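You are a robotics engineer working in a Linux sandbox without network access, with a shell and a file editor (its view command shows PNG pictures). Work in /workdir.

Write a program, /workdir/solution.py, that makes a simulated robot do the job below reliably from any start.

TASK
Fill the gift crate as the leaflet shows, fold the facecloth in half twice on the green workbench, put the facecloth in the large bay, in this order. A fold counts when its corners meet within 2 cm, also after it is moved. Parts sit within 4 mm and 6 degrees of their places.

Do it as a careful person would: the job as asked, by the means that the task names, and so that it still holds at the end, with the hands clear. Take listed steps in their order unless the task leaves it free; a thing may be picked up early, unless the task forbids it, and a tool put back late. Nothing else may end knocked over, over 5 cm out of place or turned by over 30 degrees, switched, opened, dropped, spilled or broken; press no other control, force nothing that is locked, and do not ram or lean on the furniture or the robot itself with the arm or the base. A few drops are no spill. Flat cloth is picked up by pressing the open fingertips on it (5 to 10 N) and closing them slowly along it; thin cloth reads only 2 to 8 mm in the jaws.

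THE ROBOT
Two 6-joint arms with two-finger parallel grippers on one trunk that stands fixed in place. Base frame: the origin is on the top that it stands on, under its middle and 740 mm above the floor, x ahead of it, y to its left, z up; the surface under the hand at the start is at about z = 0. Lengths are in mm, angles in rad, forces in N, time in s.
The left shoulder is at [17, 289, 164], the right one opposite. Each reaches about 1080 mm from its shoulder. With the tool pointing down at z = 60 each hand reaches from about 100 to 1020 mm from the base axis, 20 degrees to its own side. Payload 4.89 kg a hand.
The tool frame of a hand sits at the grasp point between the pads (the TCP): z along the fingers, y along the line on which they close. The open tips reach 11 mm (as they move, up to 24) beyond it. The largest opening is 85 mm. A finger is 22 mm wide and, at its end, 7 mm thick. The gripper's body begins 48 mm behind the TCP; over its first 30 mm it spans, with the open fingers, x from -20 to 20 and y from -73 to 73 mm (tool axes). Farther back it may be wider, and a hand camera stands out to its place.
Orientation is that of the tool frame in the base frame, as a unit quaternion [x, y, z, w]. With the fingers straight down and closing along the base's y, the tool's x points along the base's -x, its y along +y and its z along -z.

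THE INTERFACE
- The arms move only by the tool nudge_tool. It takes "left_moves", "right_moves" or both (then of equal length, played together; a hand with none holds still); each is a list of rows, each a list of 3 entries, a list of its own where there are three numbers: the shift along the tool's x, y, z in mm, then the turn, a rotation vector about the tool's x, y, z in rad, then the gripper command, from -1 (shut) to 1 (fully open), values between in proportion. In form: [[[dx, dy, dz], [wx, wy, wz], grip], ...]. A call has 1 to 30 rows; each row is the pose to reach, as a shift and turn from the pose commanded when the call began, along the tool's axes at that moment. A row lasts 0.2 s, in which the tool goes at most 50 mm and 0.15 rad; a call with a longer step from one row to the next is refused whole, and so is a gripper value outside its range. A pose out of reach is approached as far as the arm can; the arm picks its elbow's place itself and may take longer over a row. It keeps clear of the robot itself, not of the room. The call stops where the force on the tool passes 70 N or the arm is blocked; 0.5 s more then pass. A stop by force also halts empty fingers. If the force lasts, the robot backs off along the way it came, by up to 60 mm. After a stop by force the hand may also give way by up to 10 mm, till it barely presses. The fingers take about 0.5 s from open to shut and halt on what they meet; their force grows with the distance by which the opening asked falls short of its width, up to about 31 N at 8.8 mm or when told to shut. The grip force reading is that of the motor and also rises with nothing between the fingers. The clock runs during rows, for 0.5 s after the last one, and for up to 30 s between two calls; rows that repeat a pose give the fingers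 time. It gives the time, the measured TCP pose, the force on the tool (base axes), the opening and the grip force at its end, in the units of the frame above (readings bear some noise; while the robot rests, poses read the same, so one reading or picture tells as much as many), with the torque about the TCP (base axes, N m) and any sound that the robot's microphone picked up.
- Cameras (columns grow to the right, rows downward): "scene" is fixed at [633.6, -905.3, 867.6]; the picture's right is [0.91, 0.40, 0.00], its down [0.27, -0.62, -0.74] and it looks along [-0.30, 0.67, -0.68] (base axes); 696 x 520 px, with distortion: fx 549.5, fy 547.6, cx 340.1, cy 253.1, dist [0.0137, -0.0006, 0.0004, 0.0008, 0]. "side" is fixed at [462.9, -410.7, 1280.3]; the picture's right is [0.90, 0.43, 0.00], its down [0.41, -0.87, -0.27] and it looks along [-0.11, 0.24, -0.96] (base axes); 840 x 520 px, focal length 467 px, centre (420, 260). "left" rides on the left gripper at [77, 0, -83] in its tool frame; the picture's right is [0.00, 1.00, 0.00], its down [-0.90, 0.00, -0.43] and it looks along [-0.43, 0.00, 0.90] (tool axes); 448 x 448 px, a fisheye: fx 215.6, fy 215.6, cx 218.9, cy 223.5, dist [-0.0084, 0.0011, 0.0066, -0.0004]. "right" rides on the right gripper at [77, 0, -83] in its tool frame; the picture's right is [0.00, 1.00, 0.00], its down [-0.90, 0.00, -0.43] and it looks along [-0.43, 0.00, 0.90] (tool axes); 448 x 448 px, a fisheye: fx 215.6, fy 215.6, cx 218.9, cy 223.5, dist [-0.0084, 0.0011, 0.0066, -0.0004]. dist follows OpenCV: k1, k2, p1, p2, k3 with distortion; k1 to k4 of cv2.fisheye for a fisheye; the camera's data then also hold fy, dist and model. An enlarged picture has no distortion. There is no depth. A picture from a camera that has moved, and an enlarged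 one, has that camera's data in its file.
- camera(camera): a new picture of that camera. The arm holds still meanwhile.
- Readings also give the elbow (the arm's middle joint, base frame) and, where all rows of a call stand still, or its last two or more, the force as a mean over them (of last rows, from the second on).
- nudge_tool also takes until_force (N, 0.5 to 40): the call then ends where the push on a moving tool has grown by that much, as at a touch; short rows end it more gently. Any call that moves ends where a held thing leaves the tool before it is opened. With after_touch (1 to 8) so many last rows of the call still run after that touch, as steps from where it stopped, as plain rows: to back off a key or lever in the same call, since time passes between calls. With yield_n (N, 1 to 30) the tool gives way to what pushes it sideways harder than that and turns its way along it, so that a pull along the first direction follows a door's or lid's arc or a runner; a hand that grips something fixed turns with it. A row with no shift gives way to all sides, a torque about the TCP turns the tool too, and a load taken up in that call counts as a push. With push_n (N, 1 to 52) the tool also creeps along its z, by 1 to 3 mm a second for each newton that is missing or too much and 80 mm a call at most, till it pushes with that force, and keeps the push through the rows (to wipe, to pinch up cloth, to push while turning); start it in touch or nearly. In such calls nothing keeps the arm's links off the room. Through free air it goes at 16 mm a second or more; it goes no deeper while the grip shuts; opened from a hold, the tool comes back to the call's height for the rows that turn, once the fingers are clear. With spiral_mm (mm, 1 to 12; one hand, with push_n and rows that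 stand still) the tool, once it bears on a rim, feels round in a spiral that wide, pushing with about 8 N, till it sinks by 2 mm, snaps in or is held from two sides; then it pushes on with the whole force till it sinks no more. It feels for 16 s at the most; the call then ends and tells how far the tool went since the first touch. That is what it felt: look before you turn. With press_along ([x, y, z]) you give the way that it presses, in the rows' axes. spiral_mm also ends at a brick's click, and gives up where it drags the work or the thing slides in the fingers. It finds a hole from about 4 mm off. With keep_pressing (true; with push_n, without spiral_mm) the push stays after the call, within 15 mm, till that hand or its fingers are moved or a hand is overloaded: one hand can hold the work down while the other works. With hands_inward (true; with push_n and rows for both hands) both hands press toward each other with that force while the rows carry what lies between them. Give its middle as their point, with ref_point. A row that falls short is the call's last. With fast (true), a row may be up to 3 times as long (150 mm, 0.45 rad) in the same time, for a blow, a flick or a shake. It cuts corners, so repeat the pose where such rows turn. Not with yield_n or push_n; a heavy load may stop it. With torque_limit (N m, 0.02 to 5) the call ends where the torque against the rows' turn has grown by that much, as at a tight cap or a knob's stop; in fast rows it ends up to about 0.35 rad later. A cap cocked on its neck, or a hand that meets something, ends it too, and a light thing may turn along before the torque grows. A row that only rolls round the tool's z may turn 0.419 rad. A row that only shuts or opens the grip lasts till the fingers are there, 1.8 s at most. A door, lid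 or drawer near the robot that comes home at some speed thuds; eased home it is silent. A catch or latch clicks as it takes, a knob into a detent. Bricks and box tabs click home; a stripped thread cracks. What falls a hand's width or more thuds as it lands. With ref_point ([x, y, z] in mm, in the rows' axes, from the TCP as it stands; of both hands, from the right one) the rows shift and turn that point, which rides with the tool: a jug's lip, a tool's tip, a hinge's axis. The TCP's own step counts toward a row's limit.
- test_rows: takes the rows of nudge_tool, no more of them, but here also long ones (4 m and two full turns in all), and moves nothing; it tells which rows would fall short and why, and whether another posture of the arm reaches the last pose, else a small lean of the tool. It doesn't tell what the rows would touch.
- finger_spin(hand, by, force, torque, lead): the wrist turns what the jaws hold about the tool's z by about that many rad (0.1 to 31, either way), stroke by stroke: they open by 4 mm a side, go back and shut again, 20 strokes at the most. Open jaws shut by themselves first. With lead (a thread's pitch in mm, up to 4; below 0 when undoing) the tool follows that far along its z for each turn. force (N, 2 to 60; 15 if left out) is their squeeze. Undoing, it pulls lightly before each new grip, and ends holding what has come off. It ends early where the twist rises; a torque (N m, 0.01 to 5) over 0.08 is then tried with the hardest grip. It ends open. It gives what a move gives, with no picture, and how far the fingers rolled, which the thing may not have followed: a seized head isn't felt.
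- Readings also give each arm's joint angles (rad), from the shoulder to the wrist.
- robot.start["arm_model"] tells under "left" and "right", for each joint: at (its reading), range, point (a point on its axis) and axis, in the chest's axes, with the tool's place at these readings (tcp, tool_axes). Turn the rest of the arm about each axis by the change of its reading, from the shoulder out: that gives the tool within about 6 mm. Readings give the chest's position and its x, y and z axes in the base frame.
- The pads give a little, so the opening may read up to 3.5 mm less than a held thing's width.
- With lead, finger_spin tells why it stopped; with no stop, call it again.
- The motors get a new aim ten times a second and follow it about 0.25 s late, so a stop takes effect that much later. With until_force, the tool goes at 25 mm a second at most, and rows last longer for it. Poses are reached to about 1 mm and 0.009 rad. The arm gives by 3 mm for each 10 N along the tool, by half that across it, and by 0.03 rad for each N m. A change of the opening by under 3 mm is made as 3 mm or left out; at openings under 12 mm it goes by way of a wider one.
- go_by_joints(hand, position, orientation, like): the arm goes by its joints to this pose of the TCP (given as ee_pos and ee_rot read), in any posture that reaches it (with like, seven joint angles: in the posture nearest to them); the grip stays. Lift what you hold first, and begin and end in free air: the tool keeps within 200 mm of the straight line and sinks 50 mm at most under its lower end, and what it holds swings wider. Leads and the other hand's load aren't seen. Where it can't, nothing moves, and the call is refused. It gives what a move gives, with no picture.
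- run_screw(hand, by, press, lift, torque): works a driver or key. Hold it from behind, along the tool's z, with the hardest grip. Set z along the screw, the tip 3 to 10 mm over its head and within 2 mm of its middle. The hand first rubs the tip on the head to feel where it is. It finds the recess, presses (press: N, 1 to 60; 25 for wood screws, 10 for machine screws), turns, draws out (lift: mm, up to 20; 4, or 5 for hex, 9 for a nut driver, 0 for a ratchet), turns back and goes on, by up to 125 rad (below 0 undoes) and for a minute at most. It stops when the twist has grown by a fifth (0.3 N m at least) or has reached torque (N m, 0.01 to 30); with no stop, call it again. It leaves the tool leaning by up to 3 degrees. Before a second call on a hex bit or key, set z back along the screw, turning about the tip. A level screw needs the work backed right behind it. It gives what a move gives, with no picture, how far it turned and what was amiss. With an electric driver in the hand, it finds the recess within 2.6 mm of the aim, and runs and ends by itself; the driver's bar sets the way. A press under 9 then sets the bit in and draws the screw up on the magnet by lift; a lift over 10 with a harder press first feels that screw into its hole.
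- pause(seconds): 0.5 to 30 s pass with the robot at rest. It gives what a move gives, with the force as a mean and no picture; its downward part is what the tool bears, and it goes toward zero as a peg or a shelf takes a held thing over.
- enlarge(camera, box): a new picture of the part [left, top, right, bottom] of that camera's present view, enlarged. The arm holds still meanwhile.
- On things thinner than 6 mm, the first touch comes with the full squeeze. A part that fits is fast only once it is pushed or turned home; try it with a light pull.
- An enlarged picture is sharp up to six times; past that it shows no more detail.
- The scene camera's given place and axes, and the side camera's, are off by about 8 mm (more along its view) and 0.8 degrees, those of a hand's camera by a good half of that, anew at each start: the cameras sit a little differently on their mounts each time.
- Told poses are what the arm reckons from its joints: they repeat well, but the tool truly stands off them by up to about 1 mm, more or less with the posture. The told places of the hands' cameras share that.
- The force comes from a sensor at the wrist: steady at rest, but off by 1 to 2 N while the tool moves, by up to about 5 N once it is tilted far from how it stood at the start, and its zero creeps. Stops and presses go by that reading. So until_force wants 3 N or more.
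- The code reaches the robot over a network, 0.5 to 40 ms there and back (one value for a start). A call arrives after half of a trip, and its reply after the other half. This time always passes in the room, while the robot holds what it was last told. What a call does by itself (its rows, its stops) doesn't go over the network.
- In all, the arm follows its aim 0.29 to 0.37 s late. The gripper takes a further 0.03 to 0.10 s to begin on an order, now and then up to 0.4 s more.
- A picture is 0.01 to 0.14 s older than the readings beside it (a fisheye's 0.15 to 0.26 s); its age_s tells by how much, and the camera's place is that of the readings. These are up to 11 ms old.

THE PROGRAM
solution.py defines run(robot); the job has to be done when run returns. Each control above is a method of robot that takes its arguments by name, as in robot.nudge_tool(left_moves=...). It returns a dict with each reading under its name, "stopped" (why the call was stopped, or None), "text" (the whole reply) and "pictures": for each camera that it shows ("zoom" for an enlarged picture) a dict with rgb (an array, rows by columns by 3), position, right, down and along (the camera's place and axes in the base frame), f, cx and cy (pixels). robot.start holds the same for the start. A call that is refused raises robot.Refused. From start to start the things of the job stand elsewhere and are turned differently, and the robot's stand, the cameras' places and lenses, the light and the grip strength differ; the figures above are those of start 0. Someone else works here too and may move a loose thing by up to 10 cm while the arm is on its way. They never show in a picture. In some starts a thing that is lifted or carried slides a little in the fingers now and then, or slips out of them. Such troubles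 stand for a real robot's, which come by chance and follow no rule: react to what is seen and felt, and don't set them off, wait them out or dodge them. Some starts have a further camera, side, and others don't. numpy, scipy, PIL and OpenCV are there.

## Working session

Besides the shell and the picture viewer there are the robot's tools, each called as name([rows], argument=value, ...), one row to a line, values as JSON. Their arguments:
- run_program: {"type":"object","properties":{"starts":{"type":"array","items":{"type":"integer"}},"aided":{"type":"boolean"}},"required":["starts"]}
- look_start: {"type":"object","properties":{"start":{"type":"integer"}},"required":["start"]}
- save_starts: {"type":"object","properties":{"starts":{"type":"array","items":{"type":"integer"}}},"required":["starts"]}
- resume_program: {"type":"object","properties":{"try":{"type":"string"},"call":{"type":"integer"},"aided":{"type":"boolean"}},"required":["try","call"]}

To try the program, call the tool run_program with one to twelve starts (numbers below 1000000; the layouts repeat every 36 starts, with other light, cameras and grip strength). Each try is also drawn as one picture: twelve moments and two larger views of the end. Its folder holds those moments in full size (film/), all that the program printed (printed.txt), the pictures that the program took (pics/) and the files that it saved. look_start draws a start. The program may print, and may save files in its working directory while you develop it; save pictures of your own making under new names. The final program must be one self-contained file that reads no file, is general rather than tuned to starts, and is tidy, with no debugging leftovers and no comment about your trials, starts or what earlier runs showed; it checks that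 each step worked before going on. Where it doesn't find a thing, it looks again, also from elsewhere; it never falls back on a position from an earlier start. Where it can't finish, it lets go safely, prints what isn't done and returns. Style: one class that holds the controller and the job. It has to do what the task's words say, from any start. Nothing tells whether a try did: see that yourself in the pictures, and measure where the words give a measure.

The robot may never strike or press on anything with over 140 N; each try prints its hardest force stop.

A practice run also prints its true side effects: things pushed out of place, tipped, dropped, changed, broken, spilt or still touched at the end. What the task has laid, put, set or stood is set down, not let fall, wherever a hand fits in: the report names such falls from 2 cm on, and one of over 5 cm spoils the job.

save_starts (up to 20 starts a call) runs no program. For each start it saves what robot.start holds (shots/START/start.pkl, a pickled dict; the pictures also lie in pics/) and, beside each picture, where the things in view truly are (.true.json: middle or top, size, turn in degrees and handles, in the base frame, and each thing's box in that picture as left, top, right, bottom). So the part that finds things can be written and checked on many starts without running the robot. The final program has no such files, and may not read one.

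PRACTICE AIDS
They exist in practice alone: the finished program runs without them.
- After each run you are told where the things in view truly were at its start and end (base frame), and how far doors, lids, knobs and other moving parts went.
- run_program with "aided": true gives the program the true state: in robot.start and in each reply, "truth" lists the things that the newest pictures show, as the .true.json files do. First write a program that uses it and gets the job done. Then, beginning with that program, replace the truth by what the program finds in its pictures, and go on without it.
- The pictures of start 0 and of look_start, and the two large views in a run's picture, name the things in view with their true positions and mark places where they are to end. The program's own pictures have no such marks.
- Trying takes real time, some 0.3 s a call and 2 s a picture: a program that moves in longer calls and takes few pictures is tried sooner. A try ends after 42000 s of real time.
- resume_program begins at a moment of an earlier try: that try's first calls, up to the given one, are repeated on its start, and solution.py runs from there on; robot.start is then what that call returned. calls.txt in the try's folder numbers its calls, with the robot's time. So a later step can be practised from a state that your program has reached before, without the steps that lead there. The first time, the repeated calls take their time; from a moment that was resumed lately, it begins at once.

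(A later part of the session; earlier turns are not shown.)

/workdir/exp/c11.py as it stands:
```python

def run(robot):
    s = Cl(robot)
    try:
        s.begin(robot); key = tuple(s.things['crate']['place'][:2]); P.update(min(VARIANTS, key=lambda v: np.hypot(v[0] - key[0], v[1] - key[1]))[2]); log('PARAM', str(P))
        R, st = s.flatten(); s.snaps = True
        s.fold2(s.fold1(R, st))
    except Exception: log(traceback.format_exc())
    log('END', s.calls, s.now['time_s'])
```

run_program(starts=[0,2,3,8,11,22,29,30], aided=true)

```text
start 0: the program ran to its end; ended at 288 s after 124 calls; force stops 0; side effects: none; picture: runs/036_start0/film.png
truly, at the start (base frame, mm): pine gift crate middle [515.0, -50.0, 20.0], turned 90.0 degrees; long divider middle [558.0, -242.0, 26.0], turned -179.0 degrees; short divider middle [599.0, -290.0, 26.0], turned 90.0 degrees; short divider middle [533.0, -290.0, 26.0], turned 90.0 degrees; short divider middle [467.0, -290.0, 26.0], turned 90.0 degrees; short divider middle [401.0, -290.0, 26.0], turned 90.0 degrees; pink serum bottle middle [607.0, -397.0, 50.0], turned -24.0 degrees; teal toner flask middle [308.0, -471.0, 48.0], turned 42.0 degrees; orange sun lotion bottle middle [299.0, -379.0, 43.0], turned -149.0 degrees; purple night cream jar middle [397.0, -500.0, 21.0], turned -3.0 degrees; blue cleanser bottle middle [550.0, -360.0, 47.0], turned 180.0 degrees; facecloth middle [432.0, 234.0, 25.0], its own corners [[378.0, 186.0, 3.0], [482.0, 209.0, 3.0], [506.0, 363.0, 3.0], [335.0, 197.0, 4.0]], 29% lying open; green workbench top [300.0, 30.0, 0.0], turned 90.0 degrees; large bay top [542.0, -50.0, 5.0], turned 90.0 degrees; board of gift parts middle [500.0, -330.0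, 8.0], turned 90.0 degrees; gift set leaflet middle [212.0, -105.0, 133.0], turned 80.0 degrees
truly, at the end (base frame, mm): pine gift crate middle [515.0, -51.0, 20.0], turned 90.0 degrees; long divider middle [558.0, -242.0, 26.0], turned -179.0 degrees; short divider middle [599.0, -290.0, 26.0], turned 90.0 degrees; short divider middle [533.0, -290.0, 26.0], turned 90.0 degrees; short divider middle [467.0, -290.0, 26.0], turned 90.0 degrees; short divider middle [401.0, -290.0, 26.0], turned 90.0 degrees; pink serum bottle middle [607.0, -397.0, 50.0], turned -24.0 degrees; teal toner flask middle [308.0, -471.0, 48.0], turned 42.0 degrees; orange sun lotion bottle middle [299.0, -379.0, 43.0], turned -149.0 degrees; purple night cream jar middle [397.0, -500.0, 21.0], turned -3.0 degrees; blue cleanser bottle middle [550.0, -360.0, 47.0], turned 180.0 degrees; facecloth middle [458.0, 215.0, 12.0], its own corners [[384.0, 290.0, 4.0], [384.0, 290.0, 13.0], [377.0, 270.0, 16.0], [405.0, 283.0, 3.0]], 27% lying open; green workbench top [300.0, 30.0, 0.0], turned 90.0 degrees; large bay top [542.0, -51.0, 5.0], turned 90.0 degrees; gift set leaflet middle [212.0, -105.0, 133.0], turned 80.0 degrees; board of gift parts middle [500.0, -330.0, 8.0], turned 90.0 degrees

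start 2: the program ran to its end; ended at 271 s after 119 calls; force stops 0; side effects: none; picture: runs/036_start2/film.png
truly, at the start (base frame, mm): pine gift crate middle [516.0, -31.0, 20.0], turned 78.0 degrees; long divider middle [500.0, -233.0, 26.0], turned 180.0 degrees; short divider middle [599.0, -290.0, 26.0], turned 90.0 degrees; short divider middle [533.0, -290.0, 26.0], turned 90.0 degrees; short divider middle [467.0, -290.0, 26.0], turned 90.0 degrees; short divider middle [401.0, -290.0, 26.0], turned 90.0 degrees; pink serum bottle middle [299.0, -336.0, 19.0], turned 94.0 degrees; teal toner flask middle [572.0, -514.0, 48.0], turned 75.0 degrees; orange sun lotion bottle middle [667.0, -449.0, 43.0], turned 83.0 degrees; purple night cream jar middle [572.0, -428.0, 36.0], turned -107.0 degrees; blue cleanser bottle middle [550.0, -360.0, 47.0], turned -180.0 degrees; facecloth middle [513.0, 338.0, 25.0], its own corners [[485.0, 275.0, 6.0], [567.0, 337.0, 3.0], [532.0, 495.0, 3.0], [461.0, 271.0, 3.0]], 29% lying open; green workbench top [300.0, 30.0, 0.0], turned 90.0 degrees; large bay top [542.0, -37.0, 5.0], turned 78.0 degrees; board of gift parts middle [500.0, -330.0, 8.0], turned 90.0 degrees; gift set leaflet middle [189.0, -76.0, 133.0], turned 82.0 degrees
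truly, at the end (base frame, mm): pine gift crate middle [516.0, -31.0, 20.0], turned 78.0 degrees; long divider middle [500.0, -233.0, 26.0], turned 180.0 degrees; short divider middle [599.0, -290.0, 26.0], turned 90.0 degrees; short divider middle [533.0, -290.0, 26.0], turned 90.0 degrees; short divider middle [467.0, -290.0, 26.0], turned 90.0 degrees; short divider middle [401.0, -290.0, 26.0], turned 90.0 degrees; pink serum bottle middle [299.0, -336.0, 19.0], turned 94.0 degrees; teal toner flask middle [572.0, -514.0, 48.0], turned 75.0 degrees; orange sun lotion bottle middle [667.0, -449.0, 43.0], turned 83.0 degrees; purple night cream jar middle [572.0, -428.0, 36.0], turned -107.0 degrees; blue cleanser bottle middle [550.0, -360.0, 47.0], turned -180.0 degrees; facecloth middle [442.0, 249.0, 13.0], its own corners [[399.0, 336.0, 7.0], [405.0, 336.0, 15.0], [377.0, 329.0, 5.0], [385.0, 329.0, 3.0]], 28% lying open; green workbench top [300.0, 30.0, 0.0], turned 90.0 degrees; large bay top [542.0, -37.0, 5.0], turned 78.0 degrees; gift set leaflet middle [190.0, -76.0, 133.0], turned 82.0 degrees; board of gift parts middle [500.0, -330.0, 8.0], turned 90.0 degrees

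start 3: the program ran to its end; ended at 216 s after 107 calls; force stops 0; side effects: none; picture: runs/036_start3/film.png
truly, at the start (base frame, mm): pine gift crate middle [559.0, -109.0, 20.0], turned 86.0 degrees; long divider middle [550.0, -283.0, 26.0], turned 180.0 degrees; short divider middle [649.0, -340.0, 26.0], turned 90.0 degrees; short divider middle [583.0, -340.0, 26.0], turned 90.0 degrees; short divider middle [517.0, -340.0, 26.0], turned 90.0 degrees; short divider middle [451.0, -340.0, 26.0], turned 90.0 degrees; pink serum bottle middle [384.0, -299.0, 42.0], turned -180.0 degrees; teal toner flask middle [415.0, -533.0, 48.0], turned 8.0 degrees; orange sun lotion bottle middle [718.0, -316.0, 43.0], turned 166.0 degrees; purple night cream jar middle [629.0, -552.0, 28.0], turned -175.0 degrees; blue cleanser bottle middle [600.0, -410.0, 47.0], turned -180.0 degrees; facecloth middle [523.0, 285.0, 25.0], its own corners [[519.0, 210.0, 3.0], [574.0, 295.0, 3.0], [490.0, 437.0, 3.0], [495.0, 206.0, 3.0]], 29% lying open; green workbench top [350.0, -20.0, 0.0], turned 90.0 degrees; large bay top [586.0, -111.0, 5.0], turned 86.0 degrees; board of gift parts middle [550.0, -380.0, 8.0], turned 90.0 degrees; gift set leaflet middle [222.0, -118.0, 133.0], turned 82.0 degrees
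truly, at the end (base frame, mm): pine gift crate middle [559.0, -109.0, 20.0], turned 86.0 degrees; long divider middle [550.0, -283.0, 26.0], turned 180.0 degrees; short divider middle [649.0, -340.0, 26.0], turned 90.0 degrees; short divider middle [583.0, -340.0, 26.0], turned 90.0 degrees; short divider middle [517.0, -340.0, 26.0], turned 90.0 degrees; short divider middle [451.0, -340.0, 26.0], turned 90.0 degrees; pink serum bottle middle [384.0, -299.0, 42.0], turned -180.0 degrees; teal toner flask middle [415.0, -533.0, 48.0], turned 8.0 degrees; orange sun lotion bottle middle [718.0, -316.0, 43.0], turned 166.0 degrees; purple night cream jar middle [629.0, -552.0, 28.0], turned -175.0 degrees; blue cleanser bottle middle [600.0, -410.0, 47.0], turned -180.0 degrees; facecloth middle [503.0, 199.0, 16.0], its own corners [[404.0, 266.0, 3.0], [469.0, 271.0, 7.0], [544.0, 288.0, 3.0], [526.0, 233.0, 2.0]], 32% lying open; green workbench top [350.0, -20.0, 0.0], turned 90.0 degrees; large bay top [586.0, -111.0, 5.0], turned 86.0 degrees; board of gift parts middle [550.0, -380.0, 8.0], turned 90.0 degrees

start 8: the program ran to its end; ended at 202 s after 91 calls; force stops 0; side effects: none; picture: runs/036_start8/film.png
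truly, at the start (base frame, mm): pine gift crate middle [563.0, -36.0, 20.0], turned 83.0 degrees; long divider middle [550.0, -233.0, 26.0], turned 180.0 degrees; short divider middle [649.0, -290.0, 26.0], turned 90.0 degrees; short divider middle [583.0, -290.0, 26.0], turned 90.0 degrees; short divider middle [517.0, -290.0, 26.0], turned 90.0 degrees; short divider middle [451.0, -290.0, 26.0], turned 90.0 degrees; pink serum bottle middle [583.0, -492.0, 42.0], turned -23.0 degrees; teal toner flask middle [331.0, -470.0, 48.0], turned 88.0 degrees; orange sun lotion bottle middle [682.0, -504.0, 43.0], turned -155.0 degrees; purple night cream jar middle [719.0, -374.0, 28.0], turned -167.0 degrees; blue cleanser bottle middle [600.0, -360.0, 47.0], turned -180.0 degrees; facecloth middle [465.0, 332.0, 26.0], its own corners [[434.0, 271.0, 3.0], [517.0, 334.0, 3.0], [495.0, 487.0, 3.0], [417.0, 268.0, 3.0]], 30% lying open; green workbench top [350.0, 30.0, 0.0], turned 90.0 degrees; large bay top [590.0, -39.0, 5.0], turned 83.0 degrees; board of gift parts middle [550.0, -330.0, 8.0], turned 90.0 degrees; gift set leaflet middle [212.0, -115.0, 133.0], turned 86.0 degrees
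truly, at the end (base frame, mm): pine gift crate middle [563.0, -36.0, 20.0], turned 83.0 degrees; long divider middle [550.0, -233.0, 26.0], turned 180.0 degrees; short divider middle [649.0, -290.0, 26.0], turned 90.0 degrees; short divider middle [583.0, -290.0, 26.0], turned 90.0 degrees; short divider middle [517.0, -290.0, 26.0], turned 90.0 degrees; short divider middle [451.0, -290.0, 26.0], turned 90.0 degrees; pink serum bottle middle [583.0, -492.0, 42.0], turned -23.0 degrees; teal toner flask middle [331.0, -470.0, 48.0], turned 88.0 degrees; orange sun lotion bottle middle [682.0, -504.0, 43.0], turned -155.0 degrees; purple night cream jar middle [719.0, -374.0, 28.0], turned -167.0 degrees; blue cleanser bottle middle [600.0, -360.0, 47.0], turned -180.0 degrees; facecloth middle [447.0, 257.0, 17.0], its own corners [[339.0, 321.0, 3.0], [358.0, 326.0, 8.0], [496.0, 341.0, 5.0], [562.0, 281.0, 3.0]], 33% lying open; green workbench top [350.0, 30.0, 0.0], turned 90.0 degrees; large bay top [590.0, -39.0, 5.0], turned 83.0 degrees; board of gift parts middle [550.0, -330.0, 8.0], turned 90.0 degrees

start 11: the program ran to its end; ended at 240 s after 112 calls; force stops 0; side effects: none; picture: runs/036_start11/film.png
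truly, at the start (base frame, mm): pine gift crate middle [510.0, -93.0, 20.0], turned 95.0 degrees; long divider middle [500.0, -283.0, 26.0], turned 180.0 degrees; short divider middle [599.0, -340.0, 26.0], turned 90.0 degrees; short divider middle [533.0, -340.0, 26.0], turned 90.0 degrees; short divider middle [467.0, -340.0, 26.0], turned 90.0 degrees; short divider middle [401.0, -340.0, 26.0], turned 90.0 degrees; pink serum bottle middle [658.0, -358.0, 42.0], turned -135.0 degrees; teal toner flask middle [465.0, -574.0, 20.0], turned 0.0 degrees; orange sun lotion bottle middle [287.0, -401.0, 20.0], turned -86.0 degrees; purple night cream jar middle [374.0, -485.0, 36.0], turned 116.0 degrees; blue cleanser bottle middle [550.0, -410.0, 47.0], turned -180.0 degrees; facecloth middle [451.0, 310.0, 26.0], its own corners [[427.0, 243.0, 3.0], [502.0, 316.0, 3.0], [451.0, 466.0, 3.0], [414.0, 241.0, 3.0]], 28% lying open; green workbench top [300.0, -20.0, 0.0], turned 90.0 degrees; large bay top [537.0, -91.0, 5.0], turned 95.0 degrees; board of gift parts middle [500.0, -380.0, 8.0], turned 90.0 degrees; gift set leaflet middle [188.0, -118.0, 133.0], turned 96.0 degrees
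truly, at the end (base frame, mm): pine gift crate middle [510.0, -93.0, 20.0], turned 95.0 degrees; long divider middle [500.0, -283.0, 26.0], turned 180.0 degrees; short divider middle [599.0, -340.0, 26.0], turned 90.0 degrees; short divider middle [533.0, -340.0, 26.0], turned 90.0 degrees; short divider middle [467.0, -340.0, 26.0], turned 90.0 degrees; short divider middle [401.0, -340.0, 26.0], turned 90.0 degrees; pink serum bottle middle [658.0, -358.0, 42.0], turned -135.0 degrees; teal toner flask middle [465.0, -574.0, 20.0], turned 0.0 degrees; orange sun lotion bottle middle [287.0, -401.0, 20.0], turned -86.0 degrees; purple night cream jar middle [374.0, -485.0, 36.0], turned 116.0 degrees; blue cleanser bottle middle [550.0, -410.0, 47.0], turned -180.0 degrees; facecloth middle [428.0, 218.0, 14.0], its own corners [[326.0, 303.0, 3.0], [338.0, 298.0, 9.0], [499.0, 287.0, 6.0], [545.0, 208.0, 3.0]], 37% lying open; green workbench top [300.0, -20.0, 0.0], turned 90.0 degrees; large bay top [537.0, -91.0, 5.0], turned 95.0 degrees; board of gift parts middle [500.0, -380.0, 8.0], turned 90.0 degrees

start 22: the program ran to its end; ended at 230 s after 103 calls; force stops 0; side effects: none; picture: runs/036_start22/film.png
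truly, at the start (base frame, mm): pine gift crate middle [540.0, -60.0, 20.0], turned 90.0 degrees; long divider middle [550.0, -233.0, 26.0], turned 180.0 degrees; short divider middle [649.0, -290.0, 26.0], turned 90.0 degrees; short divider middle [583.0, -290.0, 26.0], turned 90.0 degrees; short divider middle [517.0, -290.0, 26.0], turned 90.0 degrees; short divider middle [451.0, -290.0, 26.0], turned 90.0 degrees; pink serum bottle middle [374.0, -372.0, 42.0], turned -8.0 degrees; teal toner flask middle [532.0, -525.0, 48.0], turned 14.0 degrees; orange sun lotion bottle middle [637.0, -492.0, 43.0], turned -173.0 degrees; purple night cream jar middle [361.0, -504.0, 28.0], turned 62.0 degrees; blue cleanser bottle middle [600.0, -360.0, 47.0], turned -180.0 degrees; facecloth middle [436.0, 255.0, 26.0], its own corners [[393.0, 203.0, 5.0], [486.0, 247.0, 3.0], [484.0, 405.0, 3.0], [382.0, 199.0, 3.0]], 28% lying open; green workbench top [350.0, 30.0, 0.0], turned 90.0 degrees; large bay top [567.0, -60.0, 5.0], turned 90.0 degrees; board of gift parts middle [550.0, -330.0, 8.0], turned 90.0 degrees; gift set leaflet middle [223.0, -109.0, 133.0], turned 83.0 degrees
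truly, at the end (base frame, mm): pine gift crate middle [540.0, -60.0, 20.0], turned 90.0 degrees; long divider middle [550.0, -233.0, 26.0], turned 180.0 degrees; short divider middle [649.0, -290.0, 26.0], turned 90.0 degrees; short divider middle [583.0, -290.0, 26.0], turned 90.0 degrees; short divider middle [517.0, -290.0, 26.0], turned 90.0 degrees; short divider middle [451.0, -290.0, 26.0], turned 90.0 degrees; pink serum bottle middle [374.0, -372.0, 42.0], turned -8.0 degrees; teal toner flask middle [532.0, -525.0, 48.0], turned 14.0 degrees; orange sun lotion bottle middle [637.0, -492.0, 43.0], turned -173.0 degrees; purple night cream jar middle [361.0, -504.0, 28.0], turned 62.0 degrees; blue cleanser bottle middle [600.0, -360.0, 47.0], turned -180.0 degrees; facecloth middle [467.0, 234.0, 15.0], its own corners [[375.0, 286.0, 3.0], [379.0, 306.0, 4.0], [494.0, 328.0, 10.0], [552.0, 289.0, 3.0]], 29% lying open; green workbench top [350.0, 30.0, 0.0], turned 90.0 degrees; large bay top [567.0, -60.0, 5.0], turned 90.0 degrees; board of gift parts middle [550.0, -330.0, 8.0], turned 90.0 degrees

start 29: the program ran to its end; ended at 201 s after 95 calls; force stops 0; side effects: none; picture: runs/036_start29/film.png
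truly, at the start (base frame, mm): pine gift crate middle [556.0, -88.0, 20.0], turned 84.0 degrees; long divider middle [550.0, -283.0, 26.0], turned 180.0 degrees; short divider middle [649.0, -340.0, 26.0], turned 90.0 degrees; short divider middle [583.0, -340.0, 26.0], turned 90.0 degrees; short divider middle [517.0, -340.0, 26.0], turned 90.0 degrees; short divider middle [451.0, -340.0, 26.0], turned 90.0 degrees; pink serum bottle middle [374.0, -519.0, 42.0], turned -11.0 degrees; teal toner flask middle [589.0, -569.0, 20.0], turned 4.0 degrees; orange sun lotion bottle middle [653.0, -568.0, 43.0], turned 71.0 degrees; purple night cream jar middle [395.0, -373.0, 32.0], turned 30.0 degrees; blue cleanser bottle middle [600.0, -410.0, 47.0], turned -180.0 degrees; facecloth middle [565.0, 250.0, 25.0], its own corners [[554.0, 180.0, 3.0], [614.0, 262.0, 3.0], [563.0, 403.0, 3.0], [536.0, 177.0, 3.0]], 29% lying open; green workbench top [350.0, -20.0, 0.0], turned 90.0 degrees; large bay top [583.0, -91.0, 5.0], turned 84.0 degrees; board of gift parts middle [550.0, -380.0, 8.0], turned 90.0 degrees; gift set leaflet middle [221.0, -127.0, 133.0], turned 96.0 degrees
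truly, at the end (base frame, mm): pine gift crate middle [556.0, -88.0, 20.0], turned 84.0 degrees; long divider middle [550.0, -283.0, 26.0], turned 180.0 degrees; short divider middle [649.0, -340.0, 26.0], turned 90.0 degrees; short divider middle [583.0, -340.0, 26.0], turned 90.0 degrees; short divider middle [517.0, -340.0, 26.0], turned 90.0 degrees; short divider middle [451.0, -340.0, 26.0], turned 90.0 degrees; pink serum bottle middle [374.0, -519.0, 42.0], turned -11.0 degrees; teal toner flask middle [589.0, -569.0, 20.0], turned 4.0 degrees; orange sun lotion bottle middle [653.0, -568.0, 43.0], turned 71.0 degrees; purple night cream jar middle [395.0, -373.0, 32.0], turned 30.0 degrees; blue cleanser bottle middle [600.0, -410.0, 47.0], turned -180.0 degrees; facecloth middle [435.0, 218.0, 13.0], its own corners [[373.0, 298.0, 3.0], [374.0, 290.0, 16.0], [391.0, 308.0, 11.0], [391.0, 303.0, 7.0]], 27% lying open; green workbench top [350.0, -20.0, 0.0], turned 90.0 degrees; large bay top [583.0, -91.0, 5.0], turned 84.0 degrees; board of gift parts middle [550.0, -380.0, 8.0], turned 90.0 degrees

start 30: the program ran to its end; ended at 214 s after 108 calls; force stops 0; side effects: none; picture: runs/036_start30/film.png
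truly, at the start (base frame, mm): pine gift crate middle [490.0, -110.0, 20.0], turned 90.0 degrees; long divider middle [500.0, -283.0, 26.0], turned 180.0 degrees; short divider middle [599.0, -340.0, 26.0], turned 90.0 degrees; short divider middle [533.0, -340.0, 26.0], turned 90.0 degrees; short divider middle [467.0, -340.0, 26.0], turned 90.0 degrees; short divider middle [401.0, -340.0, 26.0], turned 90.0 degrees; pink serum bottle middle [312.0, -406.0, 42.0], turned 0.0 degrees; teal toner flask middle [688.0, -261.0, 48.0], turned 151.0 degrees; orange sun lotion bottle middle [553.0, -559.0, 20.0], turned 4.0 degrees; purple night cream jar middle [427.0, -558.0, 28.0], turned -54.0 degrees; blue cleanser bottle middle [550.0, -410.0, 47.0], turned -180.0 degrees; facecloth middle [449.0, 218.0, 24.0], its own corners [[412.0, 163.0, 3.0], [500.0, 203.0, 3.0], [498.0, 369.0, 3.0], [384.0, 162.0, 3.0]], 30% lying open; green workbench top [300.0, -20.0, 0.0], turned 90.0 degrees; large bay top [517.0, -110.0, 5.0], turned 90.0 degrees; gift set leaflet middle [194.0, -136.0, 133.0], turned 87.0 degrees; board of gift parts middle [500.0, -380.0, 8.0], turned 90.0 degrees
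truly, at the end (base frame, mm): pine gift crate middle [490.0, -110.0, 20.0], turned 90.0 degrees; long divider middle [500.0, -283.0, 26.0], turned 180.0 degrees; short divider middle [599.0, -340.0, 26.0], turned 90.0 degrees; short divider middle [533.0, -340.0, 26.0], turned 90.0 degrees; short divider middle [467.0, -340.0, 26.0], turned 90.0 degrees; short divider middle [401.0, -340.0, 26.0], turned 90.0 degrees; pink serum bottle middle [312.0, -406.0, 42.0], turned 0.0 degrees; teal toner flask middle [688.0, -261.0, 48.0], turned 151.0 degrees; orange sun lotion bottle middle [553.0, -559.0, 20.0], turned 4.0 degrees; purple night cream jar middle [427.0, -558.0, 28.0], turned -54.0 degrees; blue cleanser bottle middle [550.0, -410.0, 47.0], turned -180.0 degrees; facecloth middle [445.0, 194.0, 17.0], its own corners [[379.0, 272.0, 3.0], [384.0, 279.0, 10.0], [423.0, 285.0, 4.0], [530.0, 247.0, 3.0]], 26% lying open; green workbench top [300.0, -20.0, 0.0], turned 90.0 degrees; large bay top [517.0, -110.0, 5.0], turned 90.0 degrees; gift set leaflet middle [194.0, -136.0, 133.0], turned 87.0 degrees
```

```bash
cd /workdir; python3 tools/sum.py 036; grep -h SHORT runs/036*/log.txt | cut -c1-300 | head -5; cd tools; python3 sn.py 8 195 036_start0:1:17 036_start2:2:18 036_start11:1:17
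```

```text
0: 0.28 0.71 0.63 0.86 
   strip T-B left(-13,11) right(-12,-24) [283 150 298 143] TILT 0.25 0.5 | packet (7,21) (7,21) (-13,28) MAX 30 [146 145 140 147] t288.4
2: 0.28 0.69 0.82 
   strip T-B left(0,-18) right(-3,13) [291 135 294 147] TILT 0.25 0.5 !LEAFLET MOVED [189.0, -76.0, 133.0] [190.0, -76.0, 133.0] | packet (9,-12) (-1,7) (10,-18) MAX 28 [147 140 156 142] t270.8
3: 0.28 0.71 
   strip T-B left(-6,56) right(-9,100) [286 145 292 132] TILT 0.45 0.7 | packet (-8,-126) (49,-132) (17,-62) MAX 141 [151 137 177 125] t216.4
8: 0.29 0.72 
   strip T-B left(-6,107) right(47,-224) [293 201 260 140] TILT 0.45 0.7 !LEAFLET MOVED [212.0, -115.0, 133.0] [208.0, -115.0, 133.0] !LEAFLET MOVED [208.0, -115.0, 133.0] [207.0, -115.0, 133.0] | packet (40,223) (60,66) (45,204) MAX 226 [179 120 171 140] t202.4
11: 0.28 0.74 
   strip T-B left(-4,-86) right(-21,218) [292 195 267 141] TILT 0.7 0.7 | packet (-49,-233) (-2,-12) (18,-172) MAX 238 [207 93 201 145] t240.2
22: 0.27 0.72 
   strip T-B left(3,-119) right(48,-208) [291 188 265 133] TILT 0.45 0.7 | packet (-3,177) (17,173) (39,58) MAX 177 [146 147 143 148] t230.2
29: 0.28 0.7 
   strip T-B left(-7,7) right(-12,49) [290 145 293 148] TILT 0.45 0.7 | packet (8,-16) (13,-15) (-7,-2) MAX 24 [146 139 147 145] t200.7
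30: 0.3 0.73 
   strip T-B left(-5,-48) right(44,-211) [293 173 260 134] TILT 0.45 0.7 | packet (-5,152) (2,149) (15,112) MAX 153 [145 142 143 143] t214.1
```

View /workdir/view/a.png

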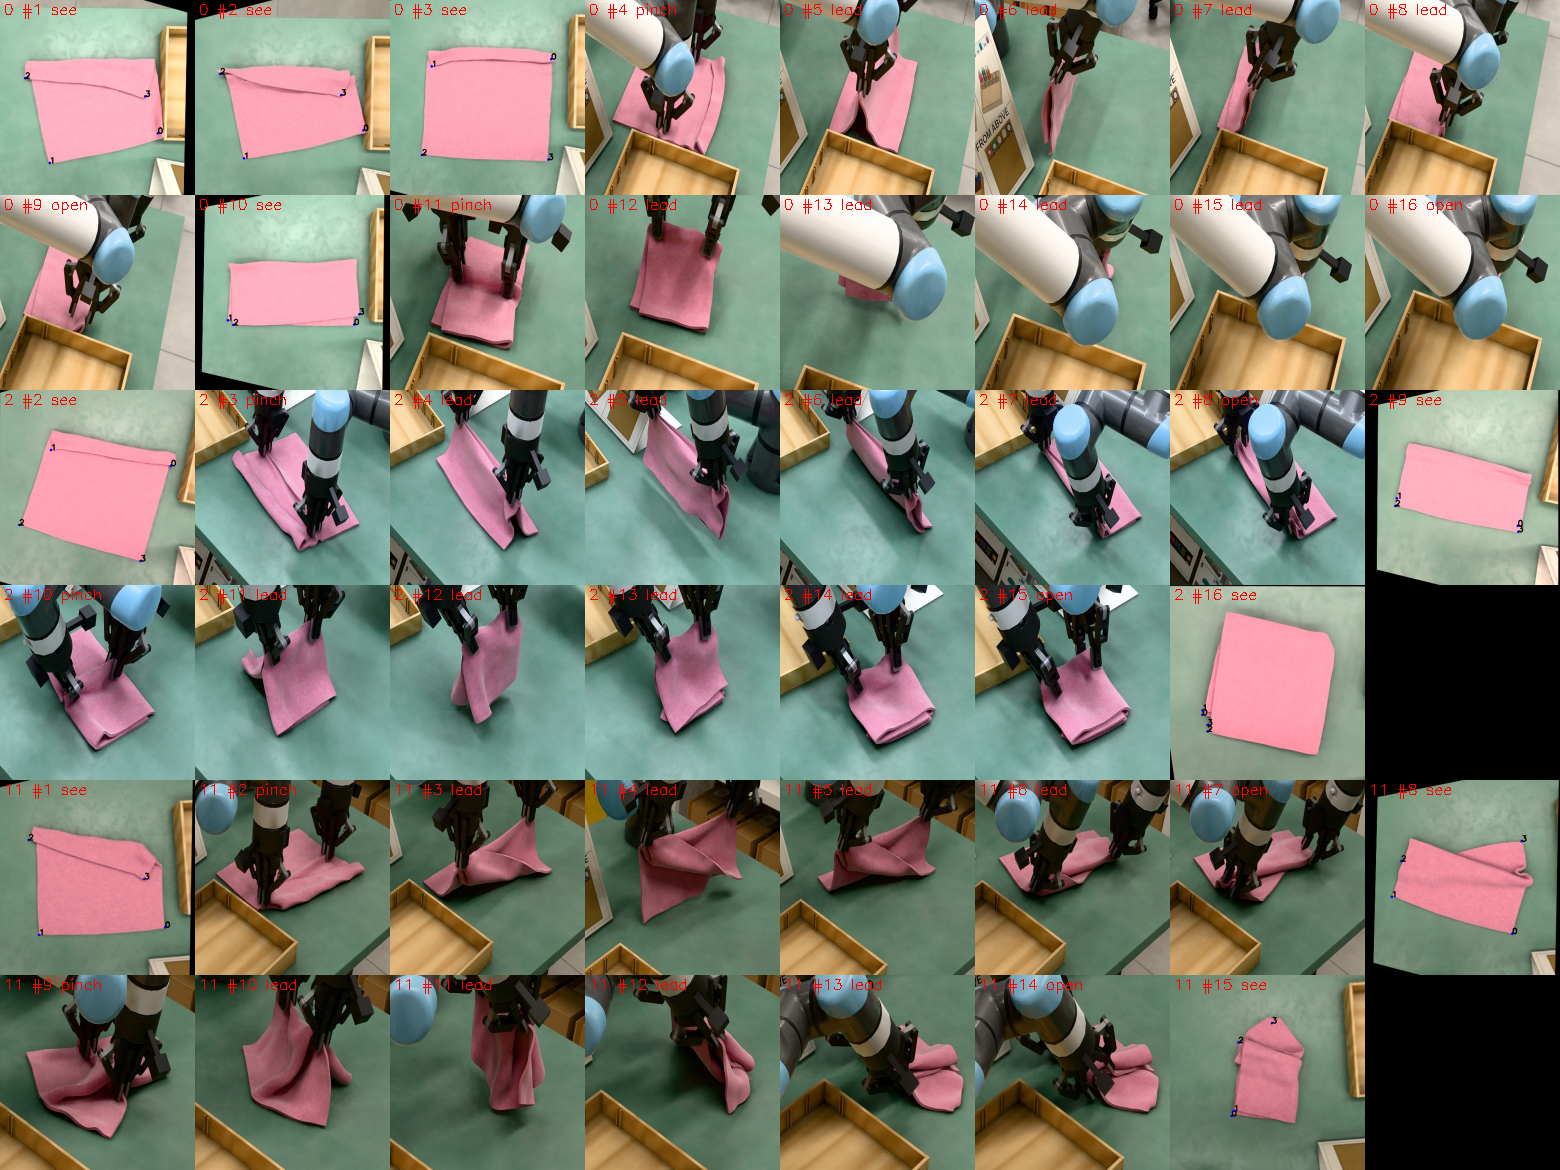

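```bash
cd /workdir && wc -l parts/*.py exp/debug.py exp/c11.py
```

```text
    75 parts/00_head.py
   328 parts/10_motion.py
   117 parts/20_camera.py
   175 parts/25_fit.py
   160 parts/27_find.py
   149 parts/30_scene.py
   431 parts/35_parts.py
   378 parts/40_cloth.py
    23 parts/90_job.py
   132 exp/debug.py
     9 exp/c11.py
  1977 total
```

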